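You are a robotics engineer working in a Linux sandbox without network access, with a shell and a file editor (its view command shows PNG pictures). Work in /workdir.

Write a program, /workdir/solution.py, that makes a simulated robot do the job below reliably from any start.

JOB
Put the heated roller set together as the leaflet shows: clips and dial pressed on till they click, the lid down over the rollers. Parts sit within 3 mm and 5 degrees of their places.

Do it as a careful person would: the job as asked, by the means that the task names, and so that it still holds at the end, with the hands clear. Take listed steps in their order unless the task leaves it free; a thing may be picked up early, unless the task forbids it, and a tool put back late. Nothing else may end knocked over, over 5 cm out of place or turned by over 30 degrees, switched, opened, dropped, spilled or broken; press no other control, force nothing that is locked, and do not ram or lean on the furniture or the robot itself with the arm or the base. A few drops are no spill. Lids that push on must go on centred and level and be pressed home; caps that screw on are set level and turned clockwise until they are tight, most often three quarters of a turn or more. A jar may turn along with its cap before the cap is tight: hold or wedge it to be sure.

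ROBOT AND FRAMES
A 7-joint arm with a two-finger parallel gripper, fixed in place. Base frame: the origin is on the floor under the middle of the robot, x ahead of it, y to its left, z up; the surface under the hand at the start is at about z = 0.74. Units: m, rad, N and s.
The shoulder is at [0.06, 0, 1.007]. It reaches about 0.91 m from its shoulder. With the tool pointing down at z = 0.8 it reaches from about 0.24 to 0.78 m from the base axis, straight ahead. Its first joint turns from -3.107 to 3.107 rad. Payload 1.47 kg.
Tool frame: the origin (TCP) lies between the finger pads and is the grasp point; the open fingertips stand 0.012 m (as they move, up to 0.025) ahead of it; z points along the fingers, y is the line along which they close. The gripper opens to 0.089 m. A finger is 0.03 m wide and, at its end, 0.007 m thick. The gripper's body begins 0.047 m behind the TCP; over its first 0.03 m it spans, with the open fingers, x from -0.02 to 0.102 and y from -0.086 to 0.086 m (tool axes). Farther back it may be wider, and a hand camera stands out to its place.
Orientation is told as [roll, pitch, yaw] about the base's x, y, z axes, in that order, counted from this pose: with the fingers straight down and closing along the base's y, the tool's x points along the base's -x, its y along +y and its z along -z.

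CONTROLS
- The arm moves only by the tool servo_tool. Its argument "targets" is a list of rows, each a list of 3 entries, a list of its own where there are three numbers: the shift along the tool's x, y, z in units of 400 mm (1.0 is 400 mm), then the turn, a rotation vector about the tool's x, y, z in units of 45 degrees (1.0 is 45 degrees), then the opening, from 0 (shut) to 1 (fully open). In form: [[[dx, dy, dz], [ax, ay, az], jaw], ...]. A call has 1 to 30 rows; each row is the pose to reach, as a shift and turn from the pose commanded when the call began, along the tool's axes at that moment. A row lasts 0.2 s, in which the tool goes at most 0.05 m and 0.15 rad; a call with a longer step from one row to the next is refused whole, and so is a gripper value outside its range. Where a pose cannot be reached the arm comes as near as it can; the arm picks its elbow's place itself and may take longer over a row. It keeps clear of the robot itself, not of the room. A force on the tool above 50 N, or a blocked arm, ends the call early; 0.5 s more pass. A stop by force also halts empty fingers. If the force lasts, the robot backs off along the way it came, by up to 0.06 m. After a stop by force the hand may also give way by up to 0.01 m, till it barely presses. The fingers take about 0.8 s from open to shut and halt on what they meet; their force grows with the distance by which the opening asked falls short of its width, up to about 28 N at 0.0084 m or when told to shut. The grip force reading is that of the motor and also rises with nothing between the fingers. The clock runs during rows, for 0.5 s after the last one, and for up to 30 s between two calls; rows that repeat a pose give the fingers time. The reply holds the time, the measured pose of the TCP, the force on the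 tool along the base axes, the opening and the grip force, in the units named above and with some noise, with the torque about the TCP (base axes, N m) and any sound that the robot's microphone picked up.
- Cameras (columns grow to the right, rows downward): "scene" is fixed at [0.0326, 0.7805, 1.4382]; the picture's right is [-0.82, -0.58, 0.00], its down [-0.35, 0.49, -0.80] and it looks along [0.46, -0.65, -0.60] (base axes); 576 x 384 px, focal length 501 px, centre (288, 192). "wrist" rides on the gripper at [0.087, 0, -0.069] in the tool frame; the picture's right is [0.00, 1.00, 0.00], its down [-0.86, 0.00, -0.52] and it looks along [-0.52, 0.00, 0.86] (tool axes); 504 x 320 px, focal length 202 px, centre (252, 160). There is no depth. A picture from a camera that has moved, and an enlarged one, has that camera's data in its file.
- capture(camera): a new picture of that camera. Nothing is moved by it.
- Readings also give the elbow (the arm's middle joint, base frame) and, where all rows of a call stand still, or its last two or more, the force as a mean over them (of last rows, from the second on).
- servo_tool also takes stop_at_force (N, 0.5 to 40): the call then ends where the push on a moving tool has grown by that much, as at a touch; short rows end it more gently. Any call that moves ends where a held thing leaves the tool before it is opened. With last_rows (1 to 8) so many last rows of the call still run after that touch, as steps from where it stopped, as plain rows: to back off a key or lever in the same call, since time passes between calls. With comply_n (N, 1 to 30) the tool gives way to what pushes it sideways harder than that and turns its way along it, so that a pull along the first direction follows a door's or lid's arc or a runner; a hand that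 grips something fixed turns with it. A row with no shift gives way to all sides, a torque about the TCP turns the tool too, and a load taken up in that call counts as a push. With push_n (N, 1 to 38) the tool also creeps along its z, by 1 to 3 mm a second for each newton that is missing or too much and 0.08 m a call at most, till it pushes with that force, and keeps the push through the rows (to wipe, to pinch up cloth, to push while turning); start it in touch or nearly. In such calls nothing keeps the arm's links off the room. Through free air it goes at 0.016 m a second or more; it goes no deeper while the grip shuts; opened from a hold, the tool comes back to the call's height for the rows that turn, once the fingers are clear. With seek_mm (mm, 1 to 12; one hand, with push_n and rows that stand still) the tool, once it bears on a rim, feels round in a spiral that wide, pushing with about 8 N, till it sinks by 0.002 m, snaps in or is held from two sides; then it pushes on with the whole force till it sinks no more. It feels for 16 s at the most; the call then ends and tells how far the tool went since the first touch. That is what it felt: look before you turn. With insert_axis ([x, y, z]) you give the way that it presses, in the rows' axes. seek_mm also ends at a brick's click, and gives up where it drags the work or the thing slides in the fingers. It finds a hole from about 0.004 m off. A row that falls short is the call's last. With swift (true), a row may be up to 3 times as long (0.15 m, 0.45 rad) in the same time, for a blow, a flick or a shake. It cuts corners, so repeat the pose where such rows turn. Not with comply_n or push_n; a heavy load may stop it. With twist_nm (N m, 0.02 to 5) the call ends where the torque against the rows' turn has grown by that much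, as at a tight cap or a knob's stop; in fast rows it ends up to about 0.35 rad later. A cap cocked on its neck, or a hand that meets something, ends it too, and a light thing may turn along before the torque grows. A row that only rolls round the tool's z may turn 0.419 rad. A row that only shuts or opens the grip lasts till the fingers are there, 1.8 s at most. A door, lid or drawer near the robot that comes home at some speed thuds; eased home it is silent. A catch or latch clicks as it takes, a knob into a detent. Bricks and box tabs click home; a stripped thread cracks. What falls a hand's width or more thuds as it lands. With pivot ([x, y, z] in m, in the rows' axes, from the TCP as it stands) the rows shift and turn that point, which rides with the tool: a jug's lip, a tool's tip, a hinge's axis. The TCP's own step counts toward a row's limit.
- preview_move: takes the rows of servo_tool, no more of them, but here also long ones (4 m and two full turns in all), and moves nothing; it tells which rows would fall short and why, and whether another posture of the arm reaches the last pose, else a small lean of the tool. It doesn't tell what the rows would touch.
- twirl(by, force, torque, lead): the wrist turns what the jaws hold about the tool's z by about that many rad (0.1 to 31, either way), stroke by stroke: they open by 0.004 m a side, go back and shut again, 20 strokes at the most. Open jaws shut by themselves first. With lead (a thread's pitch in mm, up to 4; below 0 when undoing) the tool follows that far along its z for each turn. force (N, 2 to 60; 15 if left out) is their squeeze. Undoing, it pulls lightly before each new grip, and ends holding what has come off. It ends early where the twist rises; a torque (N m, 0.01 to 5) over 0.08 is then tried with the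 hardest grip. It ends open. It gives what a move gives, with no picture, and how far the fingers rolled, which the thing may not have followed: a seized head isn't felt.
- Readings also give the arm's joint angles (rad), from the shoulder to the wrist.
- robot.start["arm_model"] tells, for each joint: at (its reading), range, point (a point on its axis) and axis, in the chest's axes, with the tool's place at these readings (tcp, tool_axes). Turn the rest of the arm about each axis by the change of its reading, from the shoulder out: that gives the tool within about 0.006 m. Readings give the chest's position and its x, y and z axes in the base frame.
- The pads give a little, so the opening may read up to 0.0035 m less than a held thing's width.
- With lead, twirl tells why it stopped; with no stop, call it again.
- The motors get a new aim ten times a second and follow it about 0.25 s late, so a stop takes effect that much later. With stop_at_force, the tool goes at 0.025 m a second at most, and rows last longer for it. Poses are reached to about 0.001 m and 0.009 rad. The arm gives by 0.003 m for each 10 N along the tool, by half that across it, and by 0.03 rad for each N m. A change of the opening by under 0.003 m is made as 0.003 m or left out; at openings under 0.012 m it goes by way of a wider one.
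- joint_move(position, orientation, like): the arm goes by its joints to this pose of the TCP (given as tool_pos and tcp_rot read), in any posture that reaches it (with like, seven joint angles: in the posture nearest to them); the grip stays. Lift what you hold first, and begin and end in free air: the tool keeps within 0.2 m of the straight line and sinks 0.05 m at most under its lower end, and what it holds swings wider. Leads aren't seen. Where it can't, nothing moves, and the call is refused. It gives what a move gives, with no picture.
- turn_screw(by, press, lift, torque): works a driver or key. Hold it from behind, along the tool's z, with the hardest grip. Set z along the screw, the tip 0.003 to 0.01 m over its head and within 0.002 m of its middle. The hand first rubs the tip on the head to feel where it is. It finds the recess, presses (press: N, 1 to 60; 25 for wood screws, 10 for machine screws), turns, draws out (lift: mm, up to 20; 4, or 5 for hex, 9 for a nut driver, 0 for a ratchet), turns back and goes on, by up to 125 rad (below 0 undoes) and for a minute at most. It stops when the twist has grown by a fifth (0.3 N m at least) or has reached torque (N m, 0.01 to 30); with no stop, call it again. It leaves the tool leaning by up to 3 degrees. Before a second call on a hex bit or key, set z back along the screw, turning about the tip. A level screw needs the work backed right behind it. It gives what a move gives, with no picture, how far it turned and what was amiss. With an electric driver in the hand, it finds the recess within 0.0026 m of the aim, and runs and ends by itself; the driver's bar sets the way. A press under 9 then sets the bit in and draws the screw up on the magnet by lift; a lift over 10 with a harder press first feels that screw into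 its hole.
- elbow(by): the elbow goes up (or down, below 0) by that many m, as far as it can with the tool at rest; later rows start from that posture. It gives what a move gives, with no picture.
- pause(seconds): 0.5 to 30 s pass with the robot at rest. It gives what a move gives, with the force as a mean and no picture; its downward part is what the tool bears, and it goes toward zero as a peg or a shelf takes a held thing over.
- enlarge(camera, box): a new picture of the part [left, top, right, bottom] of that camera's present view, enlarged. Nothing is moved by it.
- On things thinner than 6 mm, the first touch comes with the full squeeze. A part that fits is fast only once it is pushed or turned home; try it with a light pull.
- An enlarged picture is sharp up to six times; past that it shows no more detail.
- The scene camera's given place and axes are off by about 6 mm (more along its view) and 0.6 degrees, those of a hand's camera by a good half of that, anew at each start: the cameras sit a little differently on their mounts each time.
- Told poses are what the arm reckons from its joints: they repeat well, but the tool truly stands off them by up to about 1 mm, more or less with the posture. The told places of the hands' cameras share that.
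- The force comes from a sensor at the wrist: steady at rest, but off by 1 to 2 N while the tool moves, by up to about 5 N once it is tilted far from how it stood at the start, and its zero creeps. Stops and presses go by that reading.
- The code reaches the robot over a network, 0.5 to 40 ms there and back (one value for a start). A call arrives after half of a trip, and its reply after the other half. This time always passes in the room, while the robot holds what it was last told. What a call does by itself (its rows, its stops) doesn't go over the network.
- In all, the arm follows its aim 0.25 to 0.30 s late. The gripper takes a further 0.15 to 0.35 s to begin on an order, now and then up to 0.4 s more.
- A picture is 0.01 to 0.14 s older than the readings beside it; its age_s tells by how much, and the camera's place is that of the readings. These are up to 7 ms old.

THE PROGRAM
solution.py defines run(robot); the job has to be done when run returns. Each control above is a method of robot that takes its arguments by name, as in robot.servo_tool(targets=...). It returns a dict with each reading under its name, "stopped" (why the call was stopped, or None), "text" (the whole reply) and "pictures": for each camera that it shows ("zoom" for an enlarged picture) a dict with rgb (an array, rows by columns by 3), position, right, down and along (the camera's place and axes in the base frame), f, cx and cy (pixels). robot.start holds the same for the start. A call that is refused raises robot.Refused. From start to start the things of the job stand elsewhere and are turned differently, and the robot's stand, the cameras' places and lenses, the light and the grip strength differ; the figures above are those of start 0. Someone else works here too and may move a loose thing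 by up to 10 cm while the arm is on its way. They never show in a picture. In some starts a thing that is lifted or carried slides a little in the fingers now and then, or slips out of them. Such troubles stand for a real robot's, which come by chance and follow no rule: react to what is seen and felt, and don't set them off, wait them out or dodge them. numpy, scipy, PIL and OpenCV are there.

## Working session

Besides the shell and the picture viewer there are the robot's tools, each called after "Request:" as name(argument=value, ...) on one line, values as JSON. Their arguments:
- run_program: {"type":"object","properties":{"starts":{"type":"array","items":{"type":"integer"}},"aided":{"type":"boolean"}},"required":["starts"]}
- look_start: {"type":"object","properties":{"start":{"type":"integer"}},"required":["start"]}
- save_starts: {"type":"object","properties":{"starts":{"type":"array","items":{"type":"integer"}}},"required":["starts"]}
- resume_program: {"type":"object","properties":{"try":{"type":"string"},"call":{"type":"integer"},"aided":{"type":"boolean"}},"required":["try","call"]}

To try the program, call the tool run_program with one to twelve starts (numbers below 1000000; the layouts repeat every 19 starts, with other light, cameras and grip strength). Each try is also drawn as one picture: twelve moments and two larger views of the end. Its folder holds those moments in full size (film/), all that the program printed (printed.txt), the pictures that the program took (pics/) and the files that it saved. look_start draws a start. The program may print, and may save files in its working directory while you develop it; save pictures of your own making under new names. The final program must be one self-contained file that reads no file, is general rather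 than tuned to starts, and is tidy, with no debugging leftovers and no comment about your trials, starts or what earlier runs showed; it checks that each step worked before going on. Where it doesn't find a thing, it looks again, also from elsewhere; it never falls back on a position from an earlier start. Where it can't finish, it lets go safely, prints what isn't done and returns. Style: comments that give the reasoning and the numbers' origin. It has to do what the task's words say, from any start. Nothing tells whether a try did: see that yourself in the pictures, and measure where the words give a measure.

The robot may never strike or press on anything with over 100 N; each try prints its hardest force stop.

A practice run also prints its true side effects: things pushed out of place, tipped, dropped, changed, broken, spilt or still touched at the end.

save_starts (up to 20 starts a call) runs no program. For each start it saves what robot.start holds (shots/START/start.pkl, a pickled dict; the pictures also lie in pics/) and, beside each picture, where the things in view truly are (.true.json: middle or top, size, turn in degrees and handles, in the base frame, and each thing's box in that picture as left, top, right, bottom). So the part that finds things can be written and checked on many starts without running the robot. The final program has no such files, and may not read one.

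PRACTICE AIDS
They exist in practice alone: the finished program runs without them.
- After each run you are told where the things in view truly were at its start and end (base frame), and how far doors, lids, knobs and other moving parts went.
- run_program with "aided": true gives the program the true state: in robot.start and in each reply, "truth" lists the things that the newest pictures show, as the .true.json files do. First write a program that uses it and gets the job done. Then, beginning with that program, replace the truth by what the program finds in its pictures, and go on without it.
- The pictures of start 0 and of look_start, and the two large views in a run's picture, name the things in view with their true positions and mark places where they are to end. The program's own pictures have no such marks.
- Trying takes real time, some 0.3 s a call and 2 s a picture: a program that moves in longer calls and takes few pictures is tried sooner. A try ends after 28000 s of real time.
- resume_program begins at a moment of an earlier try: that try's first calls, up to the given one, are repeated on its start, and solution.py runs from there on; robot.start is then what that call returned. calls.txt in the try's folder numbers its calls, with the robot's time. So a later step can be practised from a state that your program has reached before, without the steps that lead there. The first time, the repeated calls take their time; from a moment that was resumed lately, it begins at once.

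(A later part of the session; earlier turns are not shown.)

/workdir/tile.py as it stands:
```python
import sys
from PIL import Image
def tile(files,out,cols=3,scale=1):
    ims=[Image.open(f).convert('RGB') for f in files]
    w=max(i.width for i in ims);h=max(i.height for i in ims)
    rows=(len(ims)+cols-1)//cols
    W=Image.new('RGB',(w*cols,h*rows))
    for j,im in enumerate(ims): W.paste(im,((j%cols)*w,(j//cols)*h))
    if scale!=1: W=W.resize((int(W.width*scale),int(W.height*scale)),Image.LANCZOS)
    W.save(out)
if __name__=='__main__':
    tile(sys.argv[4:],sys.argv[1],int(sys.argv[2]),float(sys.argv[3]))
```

View /workdir/pics/a.png

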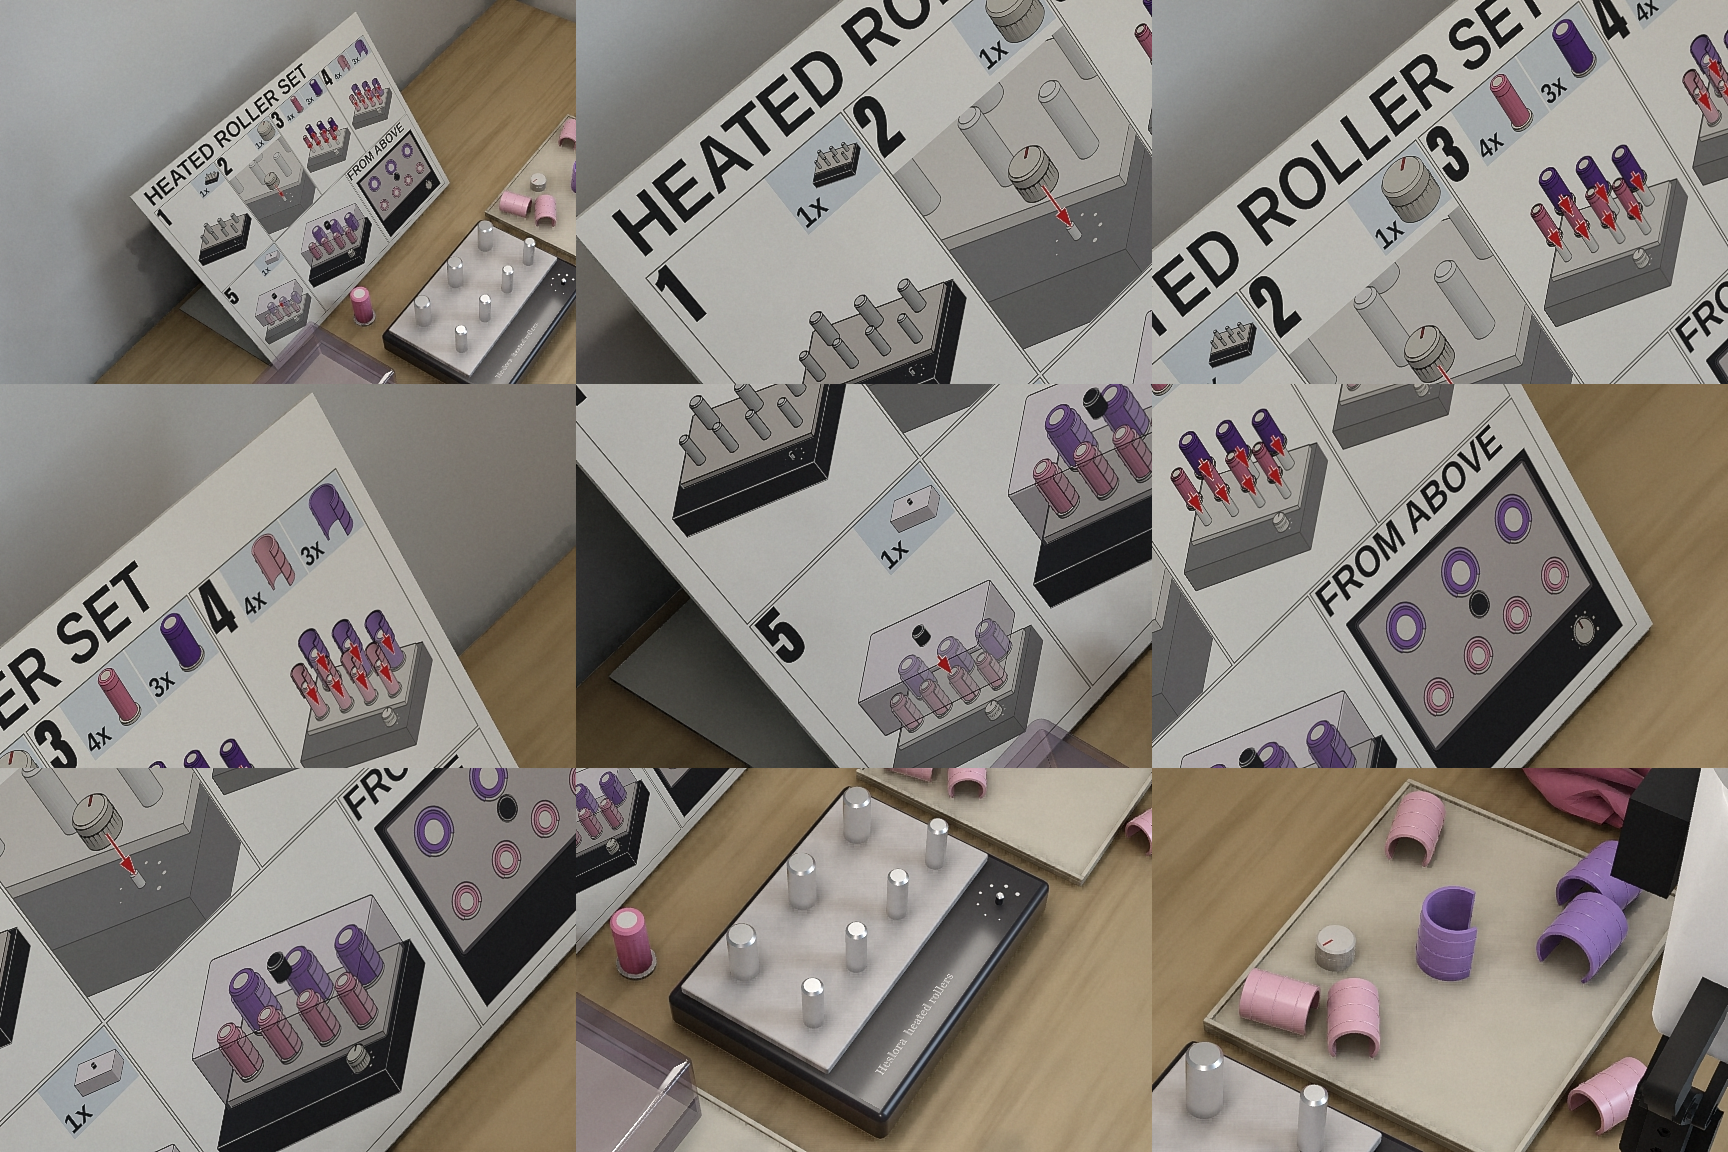

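View /workdir/pics/scenes6.png

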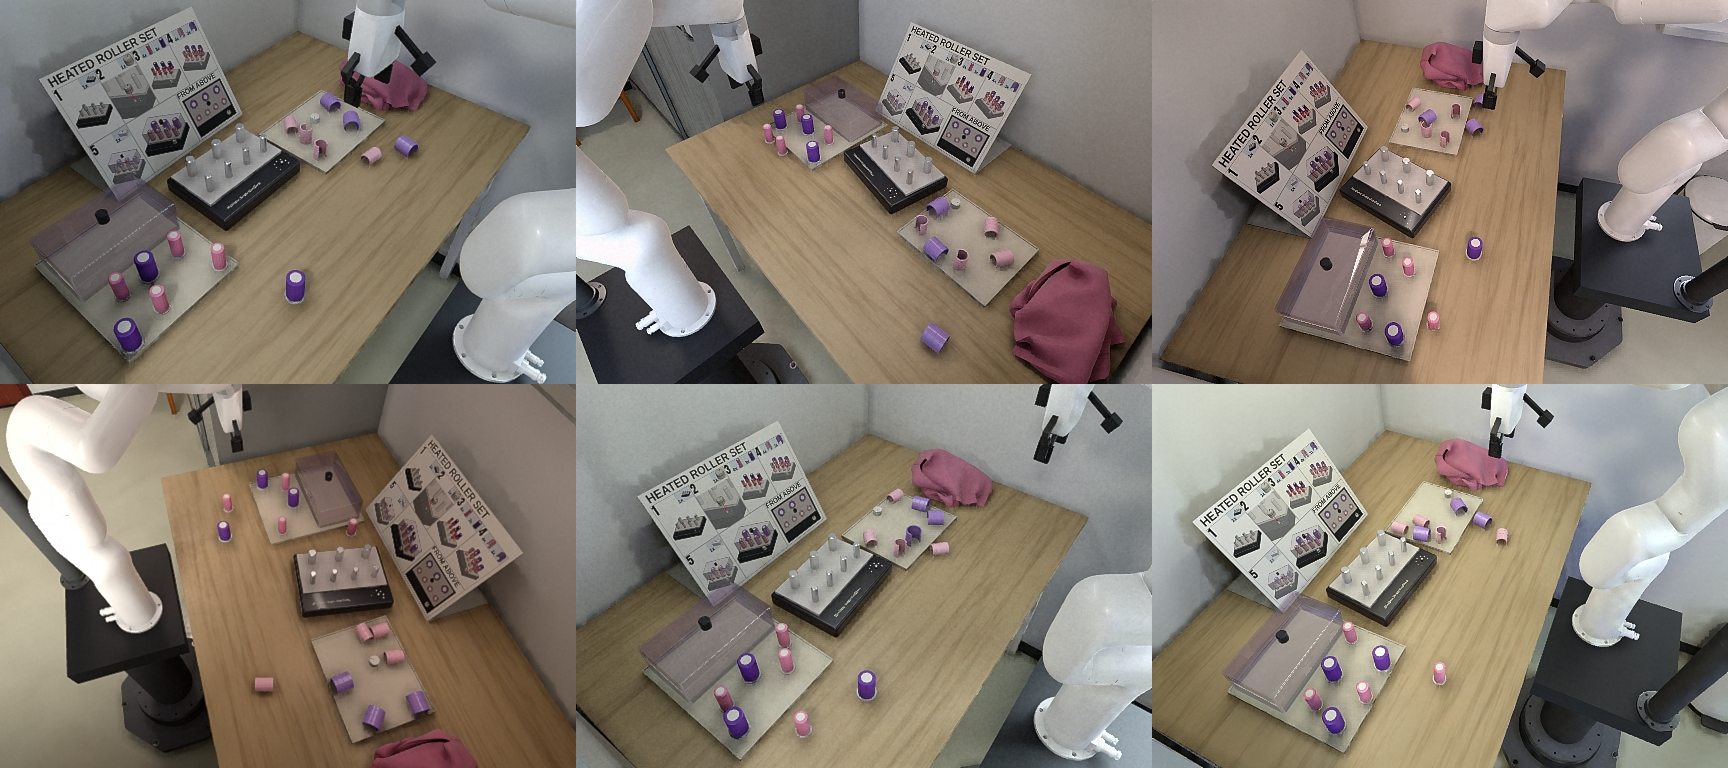

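View /workdir/pics/scenes12.png

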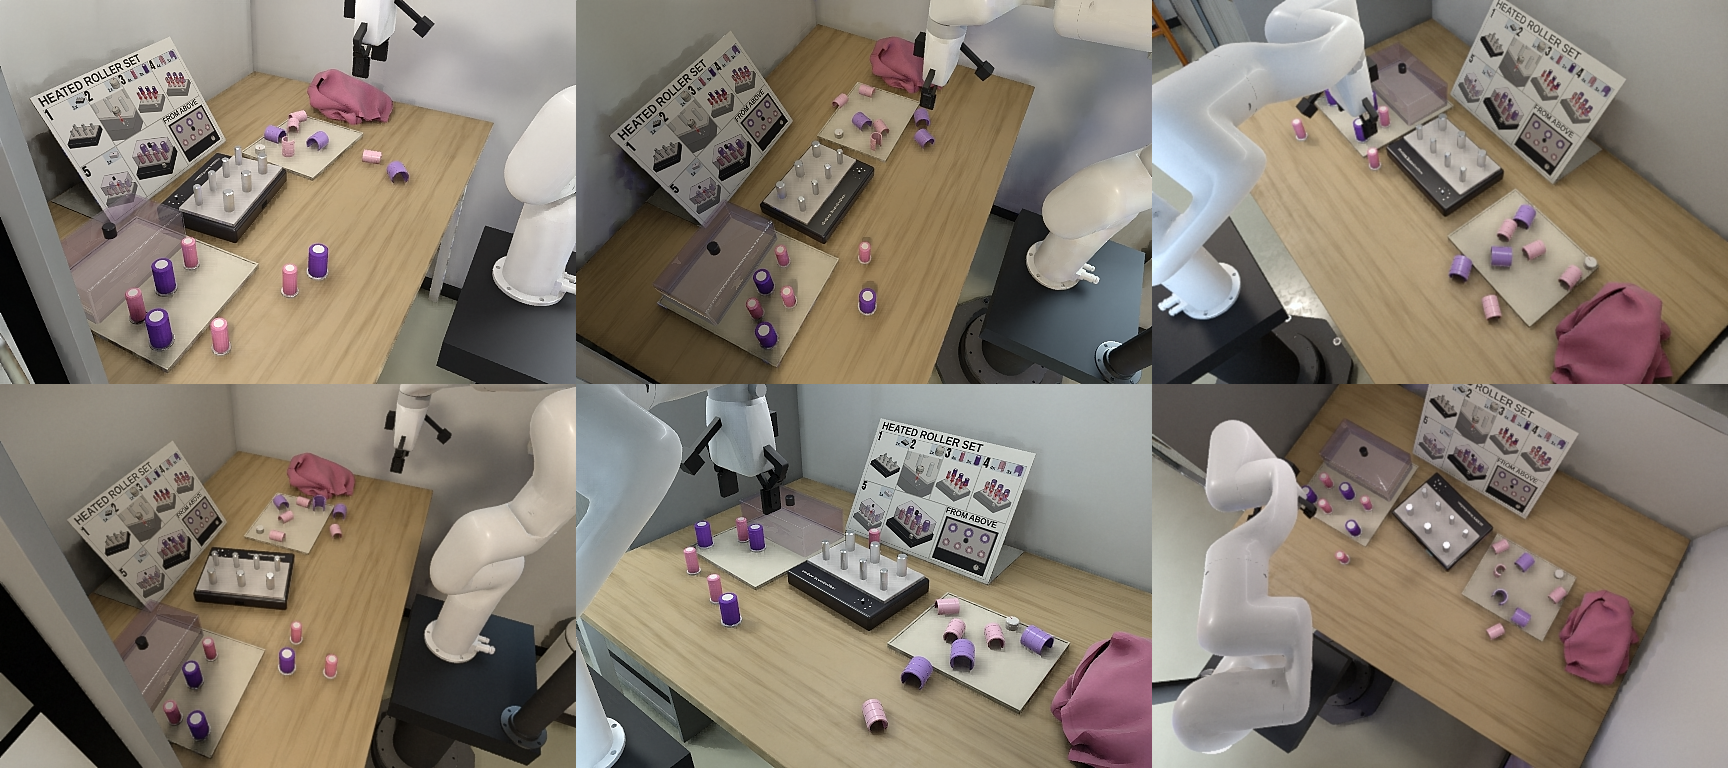

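```bash
cd /workdir; python3 - <<'EOF'
import json,pickle
for i in range(19):
    T={}
    for c in ('scene','wrist'):
        for t in json.load(open(f'shots/{i}/pics/000_{c}.true.json'))['things']:
            T[(t['name'],tuple(t['centre']))]=t
    s=pickle.load(open(f'shots/{i}/start.pkl','rb'))
    print('==',i,s['tool_pos'],s['tcp_rot'],s['joint angles'],s['chest position'], 'f',round(s['pictures']['wrist']['f']),round(s['pictures']['scene']['f']))
    out=[]
    for k in sorted(T):
        t=T[k]
        n=''.join(w[0] for w in t['name'].split())
        out.append(f"{n}({t['centre'][0]:.2f},{t['centre'][1]:.2f},z{t['foot_top_z'][0]:.3f},y{t['yaw']:.0f},t{t['tilt']})" if n not in('lr','sr') else f"{n}({t['centre'][0]:.2f},{t['centre'][1]:.2f}{',T' if t['tilt'] else ''})")
    print(' '.join(out))
EOF
```

```text
== 0 [0.405, 0.2672, 1.0781] [0.0, -0.002, 0.0] [0.653, -0.145, 0.007, 1.88, 0.0, 1.405, -2.484] [0.0001, 0.0002, 1.007] f 202 501
lr(0.37,0.29) lr(0.49,0.50) lr(0.58,0.36) lrc(0.35,-0.18,z0.740,y-33,t90) lrc(0.41,-0.30,z0.740,y49,t90) lrc(0.67,-0.20,z0.748,y29,t90) rw(0.61,0.11,z0.740,y-92,t0) sr(0.43,0.39) sr(0.47,0.22) sr(0.58,0.48) sr(0.77,0.21) src(0.46,-0.18,z0.740,y-138,t90) src(0.60,-0.11,z0.748,y-72,t90) src(0.66,-0.14,z0.748,y-168,t90) src(0.67,-0.10,z0.748,y105,t90) wl(0.70,0.40,z0.748,y-90,t0)
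== 1 [0.3693, -0.0436, 1.0987] [0.002, 0.002, -0.002] [-1.885, -1.288, 0.717, 2.061, 0.82, 2.105, 1.997] [0.0, -0.0001, 1.0069] f 202 416
lr(0.41,0.07) lr(0.53,0.33) lr(0.58,0.24) lrc(0.54,-0.40,z0.748,y176,t90) lrc(0.55,-0.45,z0.748,y-10,t90) lrc(0.61,-0.35,z0.748,y-60,t0) rw(0.60,-0.06,z0.740,y-90,t0) sr(0.41,0.26) sr(0.56,0.17) sr(0.58,0.32) sr(0.76,0.04) src(0.47,-0.30,z0.740,y-21,t90) src(0.63,-0.26,z0.748,y-149,t90) src(0.68,-0.25,z0.748,y101,t90) src(0.68,-0.43,z0.748,y-165,t90) wl(0.70,0.24,z0.748,y-90,t0)
== 2 [0.4246, -0.1841, 1.0549] [0.0, 0.0, 0.0] [-0.775, -0.25, 0.271, 2.04, 0.068, 1.344, 2.613] [-0.0001, 0.0001, 1.007] f 202 528
lr(0.52,0.44) lr(0.53,0.26) lr(0.53,0.36) lrc(0.45,-0.26,z0.740,y-43,t90) lrc(0.58,-0.36,z0.748,y-162,t90) lrc(0.69,-0.35,z0.748,y160,t90) rw(0.64,0.04,z0.740,y-88,t0) sr(0.45,0.39) sr(0.47,0.18) sr(0.58,0.42) sr(0.58,0.27) src(0.55,-0.26,z0.748,y27,t90) src(0.62,-0.27,z0.748,y-24,t90) src(0.62,-0.20,z0.748,y-12,t0) src(0.69,-0.19,z0.748,y-138,t90) wl(0.70,0.34,z0.748,y-90,t0)
== 3 [0.3869, 0.0622, 1.0642] [0.0, 0.0, 0.0] [1.328, -0.805, -0.764, 2.194, -0.522, 1.59, -2.409] [0.0001, -0.0, 1.007] f 202 528
lr(0.43,0.18) lr(0.56,0.44) lr(0.64,0.34) lrc(0.52,-0.36,z0.740,y-31,t90) lrc(0.60,-0.27,z0.748,y-139,t90) lrc(0.73,-0.19,z0.748,y64,t90) rw(0.71,0.04,z0.740,y83,t0) sr(0.42,0.36) sr(0.55,0.28) sr(0.63,0.42) sr(0.63,0.27) src(0.52,-0.27,z0.740,y2,t90) src(0.66,-0.35,z0.748,y147,t90) src(0.67,-0.14,z0.748,y74,t90) src(0.72,-0.36,z0.748,y40,t90) wl(0.75,0.34,z0.748,y-90,t0)
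== 4 [0.4835, -0.2234, 1.0469] [0.0, 0.002, 0.0] [-0.443, -0.002, -0.042, 1.812, 0.0, 1.332, 2.656] [-0.0001, 0.0, 1.0069] f 202 528
lr(0.49,0.23) lr(0.61,0.39) lr(0.69,0.29) lrc(0.45,-0.30,z0.740,y173,t90) lrc(0.56,-0.34,z0.740,y-132,t90) lrc(0.71,-0.30,z0.748,y-60,t0) rw(0.70,-0.02,z0.740,y-89,t0) sr(0.61,0.33) sr(0.66,0.21) sr(0.68,0.37) sr(0.85,0.10) src(0.56,-0.25,z0.740,y151,t90) src(0.65,-0.20,z0.748,y-110,t0) src(0.68,-0.39,z0.748,y-167,t90) src(0.73,-0.24,z0.748,y4,t90) wl(0.80,0.29,z0.748,y-90,t0)
== 5 [0.3803, 0.0927, 1.0925] [-0.002, 0.0, 0.002] [1.18, -0.646, -0.62, 2.122, -0.358, 1.573, -2.48] [-0.0001, -0.0, 1.007] f 202 528
lr(0.44,0.32) lr(0.56,0.49) lr(0.63,0.39) lrc(0.45,-0.28,z0.740,y163,t90) lrc(0.47,-0.15,z0.740,y3,t90) lrc(0.73,-0.32,z0.748,y-85,t90) rw(0.67,0.09,z0.740,y-4,t0) sr(0.37,0.44) sr(0.43,0.24) sr(0.57,0.40) sr(0.62,0.50) src(0.57,-0.26,z0.748,y75,t90) src(0.65,-0.11,z0.748,y-26,t90) src(0.67,-0.26,z0.748,y-165,t90) src(0.73,-0.10,z0.748,y103,t90) wl(0.75,0.39,z0.748,y-92,t0)
== 6 [0.446, -0.1225, 1.0558] [0.0, 0.0, 0.0] [-0.766, -0.276, 0.398, 2.047, 0.108, 1.351, 2.737] [-0.0001, -0.0, 1.007] f 202 471
lr(0.39,0.14) lr(0.55,0.41) lr(0.64,0.29) lrc(0.45,-0.37,z0.740,y79,t90) lrc(0.60,-0.35,z0.748,y40,t90) lrc(0.70,-0.39,z0.748,y71,t90) rw(0.70,-0.01,z0.740,y-90,t0) sr(0.55,0.19) sr(0.56,0.33) sr(0.63,0.22) sr(0.64,0.36) src(0.49,-0.28,z0.740,y-7,t90) src(0.59,-0.20,z0.748,y-110,t0) src(0.66,-0.23,z0.748,y-10,t0) src(0.72,-0.24,z0.748,y-131,t90) wl(0.75,0.29,z0.748,y-90,t0)
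== 7 [0.4225, 0.2421, 1.0192] [0.002, -0.002, 0.0] [0.637, -0.143, -0.045, 2.046, -0.007, 1.237, -2.546] [0.0001, -0.0, 1.0072] f 202 378
lr(0.55,0.19) lr(0.56,0.39) lr(0.62,0.31) lrc(0.41,-0.41,z0.740,y-172,t90) lrc(0.57,-0.27,z0.748,y175,t90) lrc(0.67,-0.19,z0.748,y-95,t90) rw(0.69,-0.01,z0.740,y-100,t0) sr(0.50,0.29) sr(0.50,0.36) sr(0.63,0.37) sr(0.63,0.22) src(0.59,-0.33,z0.748,y-160,t0) src(0.59,-0.20,z0.748,y-110,t0) src(0.67,-0.39,z0.748,y64,t90) src(0.73,-0.32,z0.748,y125,t90) wl(0.75,0.29,z0.748,y-90,t0)
== 8 [0.4684, -0.1131, 1.0138] [0.0, 0.0, 0.0] [-0.894, -0.215, 0.572, 2.096, 0.124, 1.23, 2.768] [0.0, 0.0, 1.0071] f 202 365
lr(0.43,0.19) lr(0.56,0.44) lr(0.64,0.34) lrc(0.51,-0.36,z0.740,y168,t90) lrc(0.51,-0.24,z0.740,y-138,t90) lrc(0.67,-0.24,z0.748,y151,t90) rw(0.68,0.06,z0.740,y161,t0) sr(0.49,0.39) sr(0.58,0.28) sr(0.64,0.43) sr(0.64,0.25) src(0.59,-0.28,z0.748,y-160,t0) src(0.59,-0.15,z0.748,y-110,t0) src(0.66,-0.17,z0.748,y-10,t0) src(0.73,-0.29,z0.748,y-21,t90) wl(0.75,0.34,z0.748,y-90,t0)
== 9 [0.4289, 0.3182, 0.9969] [0.0, 0.0, 0.002] [0.634, 0.04, 0.079, 1.908, -0.003, 1.194, -2.428] [-0.0001, -0.0, 1.0072] f 202 394
lr(0.34,0.18) lr(0.51,0.35) lr(0.58,0.24) lrc(0.52,-0.36,z0.748,y95,t90) lrc(0.56,-0.46,z0.748,y136,t90) lrc(0.67,-0.46,z0.748,y177,t90) rw(0.62,-0.08,z0.740,y-10,t0) sr(0.38,0.29) sr(0.52,0.15) sr(0.58,0.32) sr(0.72,0.08) src(0.33,-0.30,z0.740,y73,t90) src(0.62,-0.25,z0.748,y8,t90) src(0.66,-0.26,z0.748,y90,t90) src(0.67,-0.33,z0.748,y-101,t90) wl(0.70,0.24,z0.748,y-90,t0)
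== 10 [0.3428, -0.3714, 1.0805] [0.0, 0.002, 0.002] [-0.908, -0.04, -0.012, 1.761, -0.002, 1.422, 2.22] [-0.0001, 0.0001, 1.0069] f 202 437
lr(0.42,0.18) lr(0.56,0.39) lr(0.64,0.29) lrc(0.59,-0.38,z0.748,y-53,t90) lrc(0.59,-0.27,z0.748,y-110,t0) lrc(0.66,-0.41,z0.748,y-77,t90) rw(0.66,-0.01,z0.740,y-86,t0) sr(0.47,0.32) sr(0.58,0.24) sr(0.62,0.37) sr(0.64,0.19) src(0.52,-0.28,z0.740,y-42,t90) src(0.59,-0.20,z0.748,y-110,t0) src(0.69,-0.19,z0.748,y50,t90) src(0.74,-0.40,z0.748,y174,t90) wl(0.75,0.29,z0.748,y-90,t0)
== 11 [0.4214, -0.1927, 1.0573] [-0.002, 0.0, 0.0] [-0.759, -0.244, 0.239, 2.032, 0.058, 1.347, 2.601] [-0.0, 0.0001, 1.0069] f 202 401
lr(0.50,0.33) lr(0.52,0.49) lr(0.58,0.40) lrc(0.46,-0.23,z0.740,y-103,t90) lrc(0.55,-0.25,z0.748,y48,t90) lrc(0.60,-0.09,z0.748,y-79,t90) rw(0.62,0.10,z0.740,y-96,t0) sr(0.36,0.30) sr(0.49,0.41) sr(0.58,0.47) sr(0.60,0.30) src(0.38,-0.19,z0.740,y-164,t90) src(0.54,-0.10,z0.748,y-110,t0) src(0.63,-0.14,z0.748,y77,t90) src(0.67,-0.09,z0.748,y-93,t90) wl(0.70,0.40,z0.748,y-90,t0)
== 12 [0.4406, -0.0923, 1.0648] [0.0, 0.0, 0.0] [-0.572, -0.311, 0.283, 2.063, 0.087, 1.379, 2.822] [-0.0, 0.0002, 1.007] f 202 505
lr(0.41,0.17) lr(0.56,0.44) lr(0.64,0.34) lrc(0.39,-0.22,z0.740,y-144,t90) lrc(0.62,-0.25,z0.748,y-7,t90) lrc(0.74,-0.23,z0.748,y-96,t90) rw(0.70,0.06,z0.740,y95,t0) sr(0.44,0.24) sr(0.48,0.40) sr(0.63,0.42) sr(0.63,0.27) src(0.47,-0.26,z0.740,y101,t90) src(0.67,-0.18,z0.748,y-15,t0) src(0.72,-0.30,z0.748,y26,t90) src(0.73,-0.35,z0.748,y-31,t90) wl(0.75,0.34,z0.748,y-90,t0)
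== 13 [0.4459, -0.1247, 1.0305] [0.0, -0.002, 0.002] [-0.766, -0.272, 0.401, 2.115, 0.11, 1.278, 2.731] [-0.0001, -0.0001, 1.007] f 202 418
lr(0.41,0.28) lr(0.56,0.44) lr(0.64,0.34) lrc(0.48,-0.24,z0.740,y57,t90) lrc(0.51,-0.31,z0.740,y30,t90) lrc(0.67,-0.21,z0.748,y-115,t90) rw(0.66,0.06,z0.740,y-94,t0) sr(0.47,0.18) sr(0.57,0.35) sr(0.62,0.40) sr(0.63,0.27) src(0.59,-0.15,z0.748,y-110,t0) src(0.61,-0.22,z0.748,y-128,t90) src(0.71,-0.35,z0.748,y90,t90) src(0.77,-0.27,z0.739,y170,t90) wl(0.75,0.34,z0.748,y-90,t0)
== 14 [0.4845, 0.0095, 0.9967] [0.0, 0.0, 0.002] [1.497, -0.663, -1.192, 2.096, -0.623, 1.372, -2.606] [0.0001, 0.0001, 1.0068] f 202 434
lr(0.56,0.17) lr(0.56,0.34) lr(0.64,0.24) lrc(0.52,-0.30,z0.740,y-56,t90) lrc(0.60,-0.33,z0.748,y48,t90) lrc(0.72,-0.29,z0.748,y112,t90) rw(0.67,-0.04,z0.740,y-90,t0) sr(0.43,0.28) sr(0.53,0.07) sr(0.63,0.17) sr(0.63,0.34) src(0.51,-0.41,z0.740,y-29,t90) src(0.66,-0.29,z0.748,y112,t90) src(0.67,-0.37,z0.748,y77,t90) src(0.69,-0.46,z0.748,y98,t90) wl(0.75,0.24,z0.748,y-90,t0)
== 15 [0.302, -0.3275, 1.0191] [0.0, -0.002, 0.0] [-0.929, -0.237, -0.005, 2.14, 0.0, 1.239, 2.208] [-0.0001, -0.0001, 1.0071] f 202 383
lr(0.41,0.22) lr(0.52,0.43) lr(0.59,0.34) lrc(0.47,-0.40,z0.740,y9,t90) lrc(0.54,-0.40,z0.748,y-160,t0) lrc(0.67,-0.36,z0.748,y47,t90) rw(0.62,0.00,z0.740,y15,t0) sr(0.31,0.20) sr(0.42,0.14) sr(0.58,0.43) sr(0.59,0.27) src(0.45,-0.29,z0.740,y-151,t90) src(0.60,-0.40,z0.748,y83,t90) src(0.61,-0.20,z0.748,y-90,t90) src(0.62,-0.30,z0.748,y153,t90) wl(0.70,0.34,z0.748,y-89,t0)
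== 16 [0.3872, -0.0625, 1.0656] [0.0, 0.0, 0.0] [1.11, -0.918, -0.813, 2.175, -0.62, 1.676, -2.677] [0.0001, 0.0, 1.007] f 202 524
lr(0.41,0.08) lr(0.56,0.37) lr(0.64,0.25) lrc(0.51,-0.31,z0.740,y100,t90) lrc(0.59,-0.35,z0.748,y-62,t90) lrc(0.72,-0.44,z0.748,y-12,t90) rw(0.66,-0.04,z0.740,y-95,t0) sr(0.44,0.16) sr(0.48,0.30) sr(0.64,0.31) sr(0.81,0.03) src(0.39,-0.31,z0.740,y143,t90) src(0.65,-0.30,z0.748,y-76,t90) src(0.68,-0.37,z0.748,y-53,t90) src(0.71,-0.25,z0.748,y46,t90) wl(0.75,0.25,z0.748,y-93,t0)
== 17 [0.4427, 0.135, 0.9963] [0.0, 0.0, 0.0] [1.578, -0.531, -1.045, 2.175, -0.475, 1.288, -2.398] [-0.0, 0.0001, 1.007] f 202 368
lr(0.50,0.06) lr(0.52,0.24) lr(0.58,0.14) lrc(0.52,-0.50,z0.748,y179,t90) lrc(0.54,-0.42,z0.748,y-110,t0) lrc(0.67,-0.43,z0.748,y-106,t90) rw(0.66,-0.15,z0.740,y74,t0) sr(0.41,0.04) sr(0.51,0.17) sr(0.58,0.22) sr(0.58,0.07) src(0.45,-0.46,z0.740,y58,t90) src(0.61,-0.38,z0.748,y-10,t0) src(0.64,-0.56,z0.748,y-107,t90) src(0.68,-0.34,z0.748,y-122,t90) wl(0.70,0.14,z0.748,y-90,t0)
== 18 [0.3983, -0.1182, 1.0464] [0.0, 0.0, 0.002] [-1.726, -0.915, 0.918, 2.155, 0.682, 1.635, 2.14] [0.0, -0.0001, 1.0071] f 202 443
lr(0.56,0.31) lr(0.56,0.44) lr(0.64,0.34) lrc(0.45,-0.34,z0.740,y88,t90) lrc(0.60,-0.32,z0.748,y-163,t90) lrc(0.67,-0.24,z0.748,y70,t90) rw(0.70,0.05,z0.740,y-74,t0) sr(0.37,0.27) sr(0.47,0.29) sr(0.64,0.41) sr(0.64,0.24) src(0.48,-0.24,z0.740,y-156,t90) src(0.62,-0.16,z0.748,y120,t90) src(0.72,-0.15,z0.748,y-41,t90) src(0.74,-0.33,z0.748,y-23,t90) wl(0.75,0.34,z0.748,y-90,t0)
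```

```bash
cd /workdir; cat > solution.py <<'EOF'
import numpy as np, time
from scipy.spatial.transform import Rotation as Rot
R0=np.diag([-1.,1,-1])
def Rof(rpy): return Rot.from_euler('xyz',rpy).as_matrix()@R0
def run(robot):
    s=robot.start
    print(s['tool_pos'], list(s.keys()))
    def jm(p,rpy):
        try:
            r=robot.joint_move(position=list(p),orientation=list(rpy))
            print(r['text'], list(r.keys()))
        except robot.Refused as e:
            print('refused',e)
    # face the leaflet
    jm([0.66,0.10,1.0],[0,-0.55,0])
    r=robot.capture(camera='wrist'); print(r['text'], list(r.keys()))
    r=robot.servo_tool(targets=[[[0,0,0.01],[0,0,0],1.0]]); print(r['text'], list(r.keys()), list(r['pictures'].keys()))
    r=robot.preview_move(targets=[[[0,0,0.1],[0,0,0],1.0],[[0,0,1.5],[0,0,0],1.0]]); print(r)
    for x in range(100,400,72):
      for y in (60,110,160):
        r=robot.enlarge(camera='wrist',box=[x,y,x+84,y+53])
EOF
```

```text
(no output)
```

Request:
run_program(starts=[0])

```text
start 0: the program ran to its end; ended at 3 s after 19 calls; force stops 0; side effects: none; picture: runs/004_start0/film.png
truly, at the start (base frame, m): roller warmer middle [0.609, 0.107, 0.786], turned -92.0 degrees; large roller middle [0.495, 0.504, 0.778], turned 72.0 degrees; large roller middle [0.372, 0.289, 0.77], turned -129.0 degrees; large roller middle [0.585, 0.361, 0.778], turned 69.0 degrees; small roller middle [0.432, 0.394, 0.77], turned 29.0 degrees; small roller middle [0.472, 0.22, 0.77], turned 22.0 degrees; small roller middle [0.582, 0.482, 0.778], turned -44.0 degrees; small roller middle [0.765, 0.21, 0.77], turned 72.0 degrees; warmer lid middle [0.7, 0.395, 0.799], turned -90.0 degrees; large roller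 clip middle [0.348, -0.181, 0.757], turned -33.0 degrees; large roller clip middle [0.408, -0.305, 0.757], turned 49.0 degrees; large roller clip middle [0.674, -0.195, 0.765], turned 29.0 degrees; small roller clip middle [0.458, -0.178, 0.753], turned -138.0 degrees; small roller clip middle [0.598, -0.108, 0.761], turned -72.0 degrees; small roller clip middle [0.659, -0.137, 0.761], turned -168.0 degrees; small roller clip middle [0.667, -0.095, 0.761], turned 105.0 degrees
truly, at the end (base frame, m): roller warmer middle [0.609, 0.107, 0.786], turned -92.0 degrees; large roller middle [0.495, 0.504, 0.778], turned 72.0 degrees; large roller middle [0.372, 0.289, 0.77], turned -129.0 degrees; large roller middle [0.585, 0.361, 0.778], turned 69.0 degrees; small roller middle [0.432, 0.394, 0.77], turned 29.0 degrees; small roller middle [0.472, 0.22, 0.77], turned 22.0 degrees; small roller middle [0.582, 0.482, 0.778], turned -44.0 degrees; small roller middle [0.765, 0.21, 0.77], turned 72.0 degrees; warmer lid middle [0.7, 0.395, 0.799], turned -90.0 degrees; large roller clip middle [0.348, -0.181, 0.757], turned -33.0 degrees; large roller clip middle [0.408, -0.305, 0.757], turned 49.0 degrees; large roller clip middle [0.674, -0.195, 0.765], turned 29.0 degrees; small roller clip middle [0.458, -0.178, 0.753], turned -138.0 degrees; small roller clip middle [0.598, -0.108, 0.761], turned -72.0 degrees; small roller clip middle [0.659, -0.137, 0.761], turned -168.0 degrees; small roller clip middle [0.667, -0.095, 0.761], turned 105.0 degrees
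[0.405, 0.2672, 1.0781] ['stopped', 'text', 't', 'tool_pos', 'tcp_rot', 'ft_force', 'wrist_torque', 'opening', 'grip_force', 'joint angles', 'elbow', 'chest position', 'chest axes', 'pictures', 'arm_model']
t: 2.2
tool_pos: [0.66, 0.1001, 1.0003]
tcp_rot: [-0.002, -0.552, 0.005]
ft_force: [-0.2, 0.1, 0.0]
wrist_torque: [-0.02, -0.04, -0.02]
opening: 0.0888
grip_force: 0.0
joint angles: [-0.682, 0.187, 0.899, 2.007, -0.485, 0.513, -2.616]
elbow: [0.153, -0.0229, 1.2888]
chest position: [0.0001, 0.0002, 1.007]
chest axes: [[1.0, -0.0001, 0.0], [0.0001, 1.0, 0.0], [0.0, 0.0, 1.0]] ['stopped', 'text', 't', 'tool_pos', 'tcp_rot', 'ft_force', 'wrist_torque', 'opening', 'grip_force', 'joint angles', 'elbow', 'chest position', 'chest axes', 'pictures']
taken ['stopped', 'text', 'taken', 'pictures']
t: 3.0
tool_pos: [0.6622, 0.1003, 0.997]
tcp_rot: [-0.002, -0.553, 0.005]
ft_force: [-0.1, -0.3, 0.1]
wrist_torque: [0.04, -0.02, 0.02]
opening: 0.0888
grip_force: 0.1
joint angles: [-0.672, 0.201, 0.887, 2.004, -0.506, 0.508, -2.601]
elbow: [0.156, -0.0252, 1.288]
joints allow a turn about the tool's z of: [5.76, -0.698]
chest position: [0.0001, 0.0002, 1.007]
chest axes: [[1.0, 0.0, 0.0], [0.0, 1.0, 0.0], [0.0, 0.0, 1.0]] ['stopped', 'text', 't', 'tool_pos', 'tcp_rot', 'ft_force', 'wrist_torque', 'opening', 'grip_force', 'joint angles', 'elbow', "joints allow a turn about the tool's z of", 'chest position', 'chest axes', 'pictures'] []
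{'stopped': None, 'text': 'would fall short: row 2 (row 2: the arm is stretched; short by 0.203 m and 0.0 rad; no clear posture reaches the last pose from here)', 'would fall short': 'row 2 (row 2: the arm is stretched; short by 0.203 m and 0.0 rad; no clear posture reaches the last pose from here)', 'pictures': {}}
```

```bash
cd /workdir; ls runs/004_start0/pics runs/004_start0/film; cat runs/004_start0/pics/00[1-3]*.json; python3 tile.py pics/a.png 3 1 $(ls runs/004_start0/pics/*.png | tail -n +3 | head -16)
```

```text
runs/004_start0/film:
00_0s.png
01_0s.png
02_0s.png
03_0s.png
04_0s.png
05_0s.png
06_3s.png
07_3s.png
08_3s.png
09_3s.png
10_3s.png
11_3s.png

runs/004_start0/pics:
000_scene.json
000_scene.png
000_wrist.json
000_wrist.png
002_wrist.json
002_wrist.png
005_zoom.json
005_zoom.png
006_zoom.json
006_zoom.png
007_zoom.json
007_zoom.png
008_zoom.json
008_zoom.png
009_zoom.json
009_zoom.png
010_zoom.json
010_zoom.png
011_zoom.json
011_zoom.png
012_zoom.json
012_zoom.png
013_zoom.json
013_zoom.png
014_zoom.json
014_zoom.png
015_zoom.json
015_zoom.png
016_zoom.json
016_zoom.png
017_zoom.json
017_zoom.png
018_zoom.json
018_zoom.png
019_zoom.json
019_zoom.png
{"position": [0.5494, 0.1003, 1.0132], "right": [-0.0038, 1.0, -0.0009], "down": [0.4559, 0.0026, 0.89], "along": [0.89, 0.003, -0.4559], "f": 202.1, "cx": 252.0, "cy": 160.0, "age_s": 0.044}
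```

View /workdir/pics/a.png

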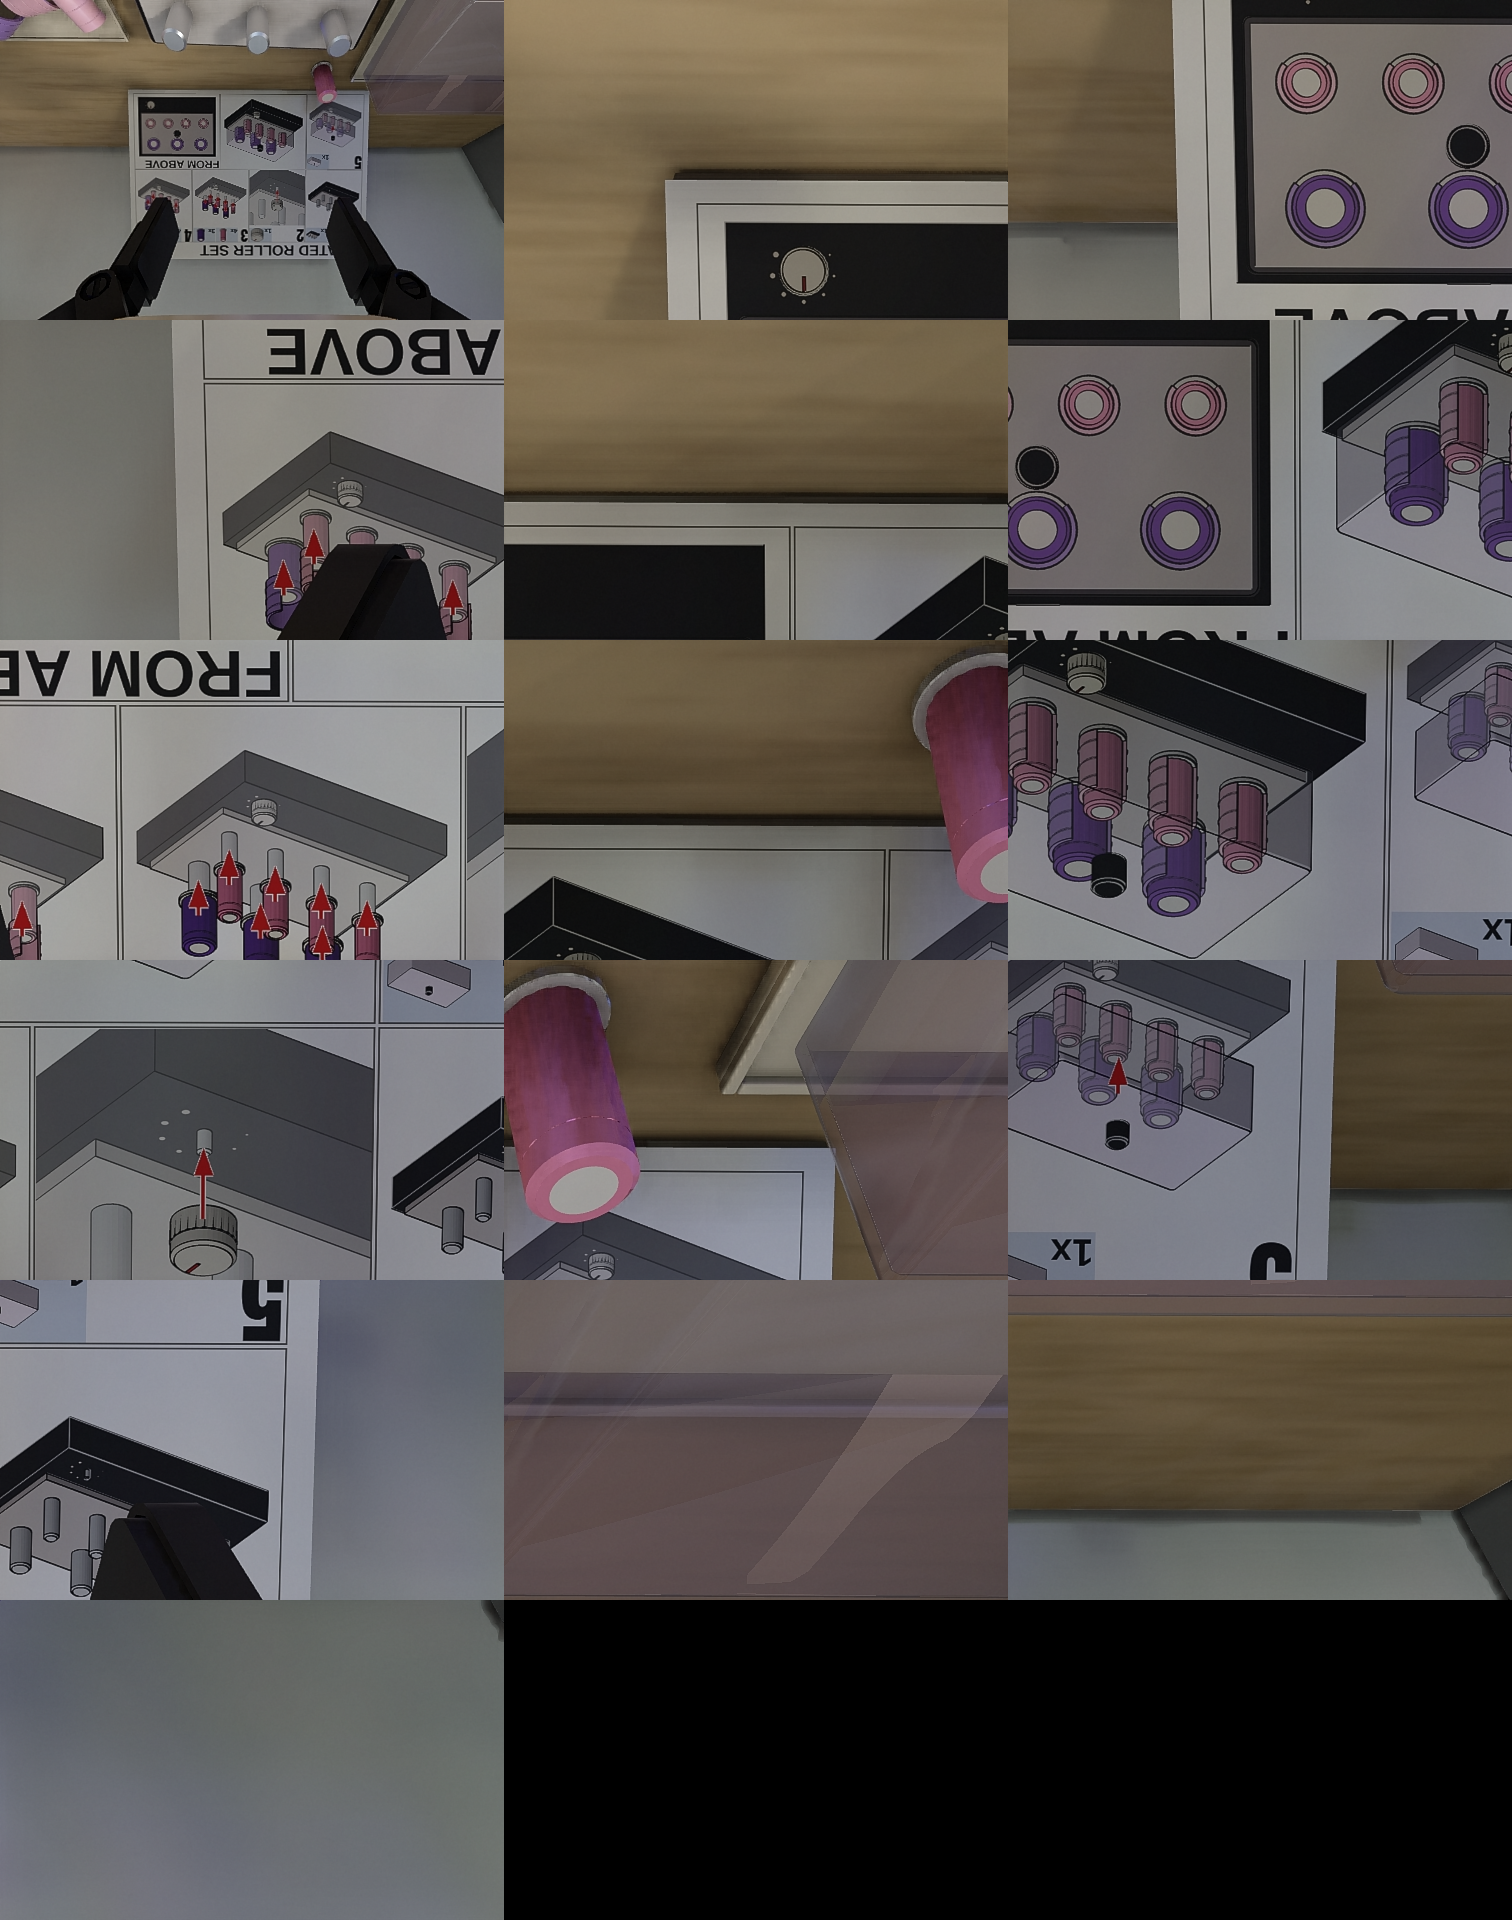

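View /workdir/runs/004_start0/film.png

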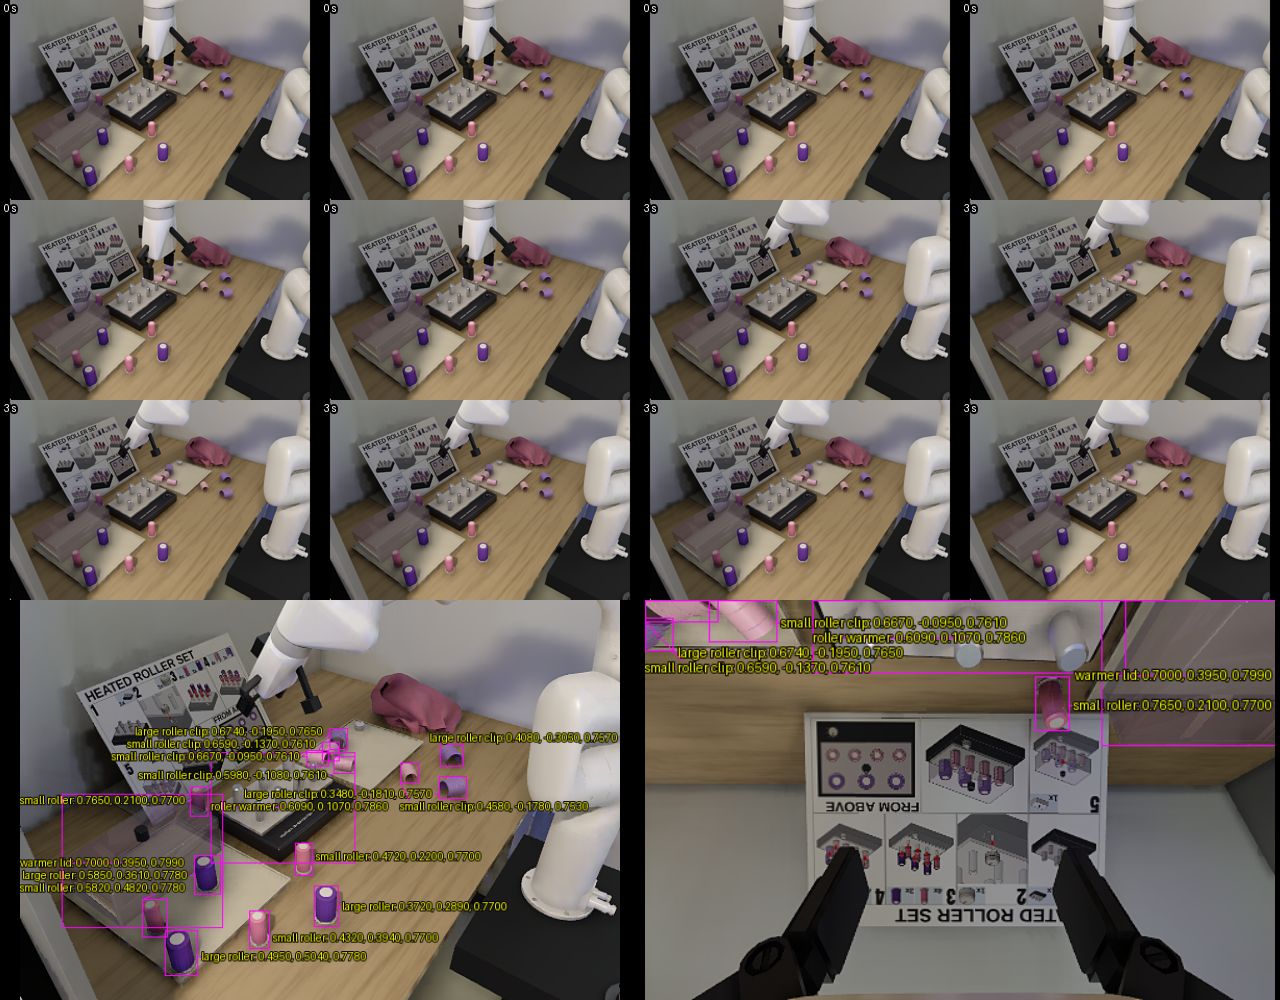

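```bash
cd /workdir; cat > solution.py <<'EOF'
import numpy as np, time
from scipy.spatial.transform import Rotation as Rot
def proj(pic,P):
    d=np.array(P)-np.array(pic['position'])
    return pic['cx']+pic['f']*d@pic['right']/(d@pic['along']), pic['cy']+pic['f']*d@pic['down']/(d@pic['along'])
def run(robot):
    s=robot.start
    lid=[t for t in s['truth'] if t['name']=='warmer lid'][0]['centre']
    dx=round((lid[0]-0.7)/0.05)*0.05; dy=round((lid[1]-0.395)/0.05)*0.05
    def jm(p,rpy):
        try:
            r=robot.joint_move(position=list(p),orientation=list(rpy))
        except robot.Refused as e:
            print('refused',e)
    jm([0.68+dx,0.03+dy,0.98],[0,-0.55,0])
    r=robot.capture(camera='wrist')
    r=robot.enlarge(camera='wrist',box=[190,90,316,170])
    r=robot.enlarge(camera='wrist',box=[290,90,416,170])
EOF
```

```text
(no output)
```

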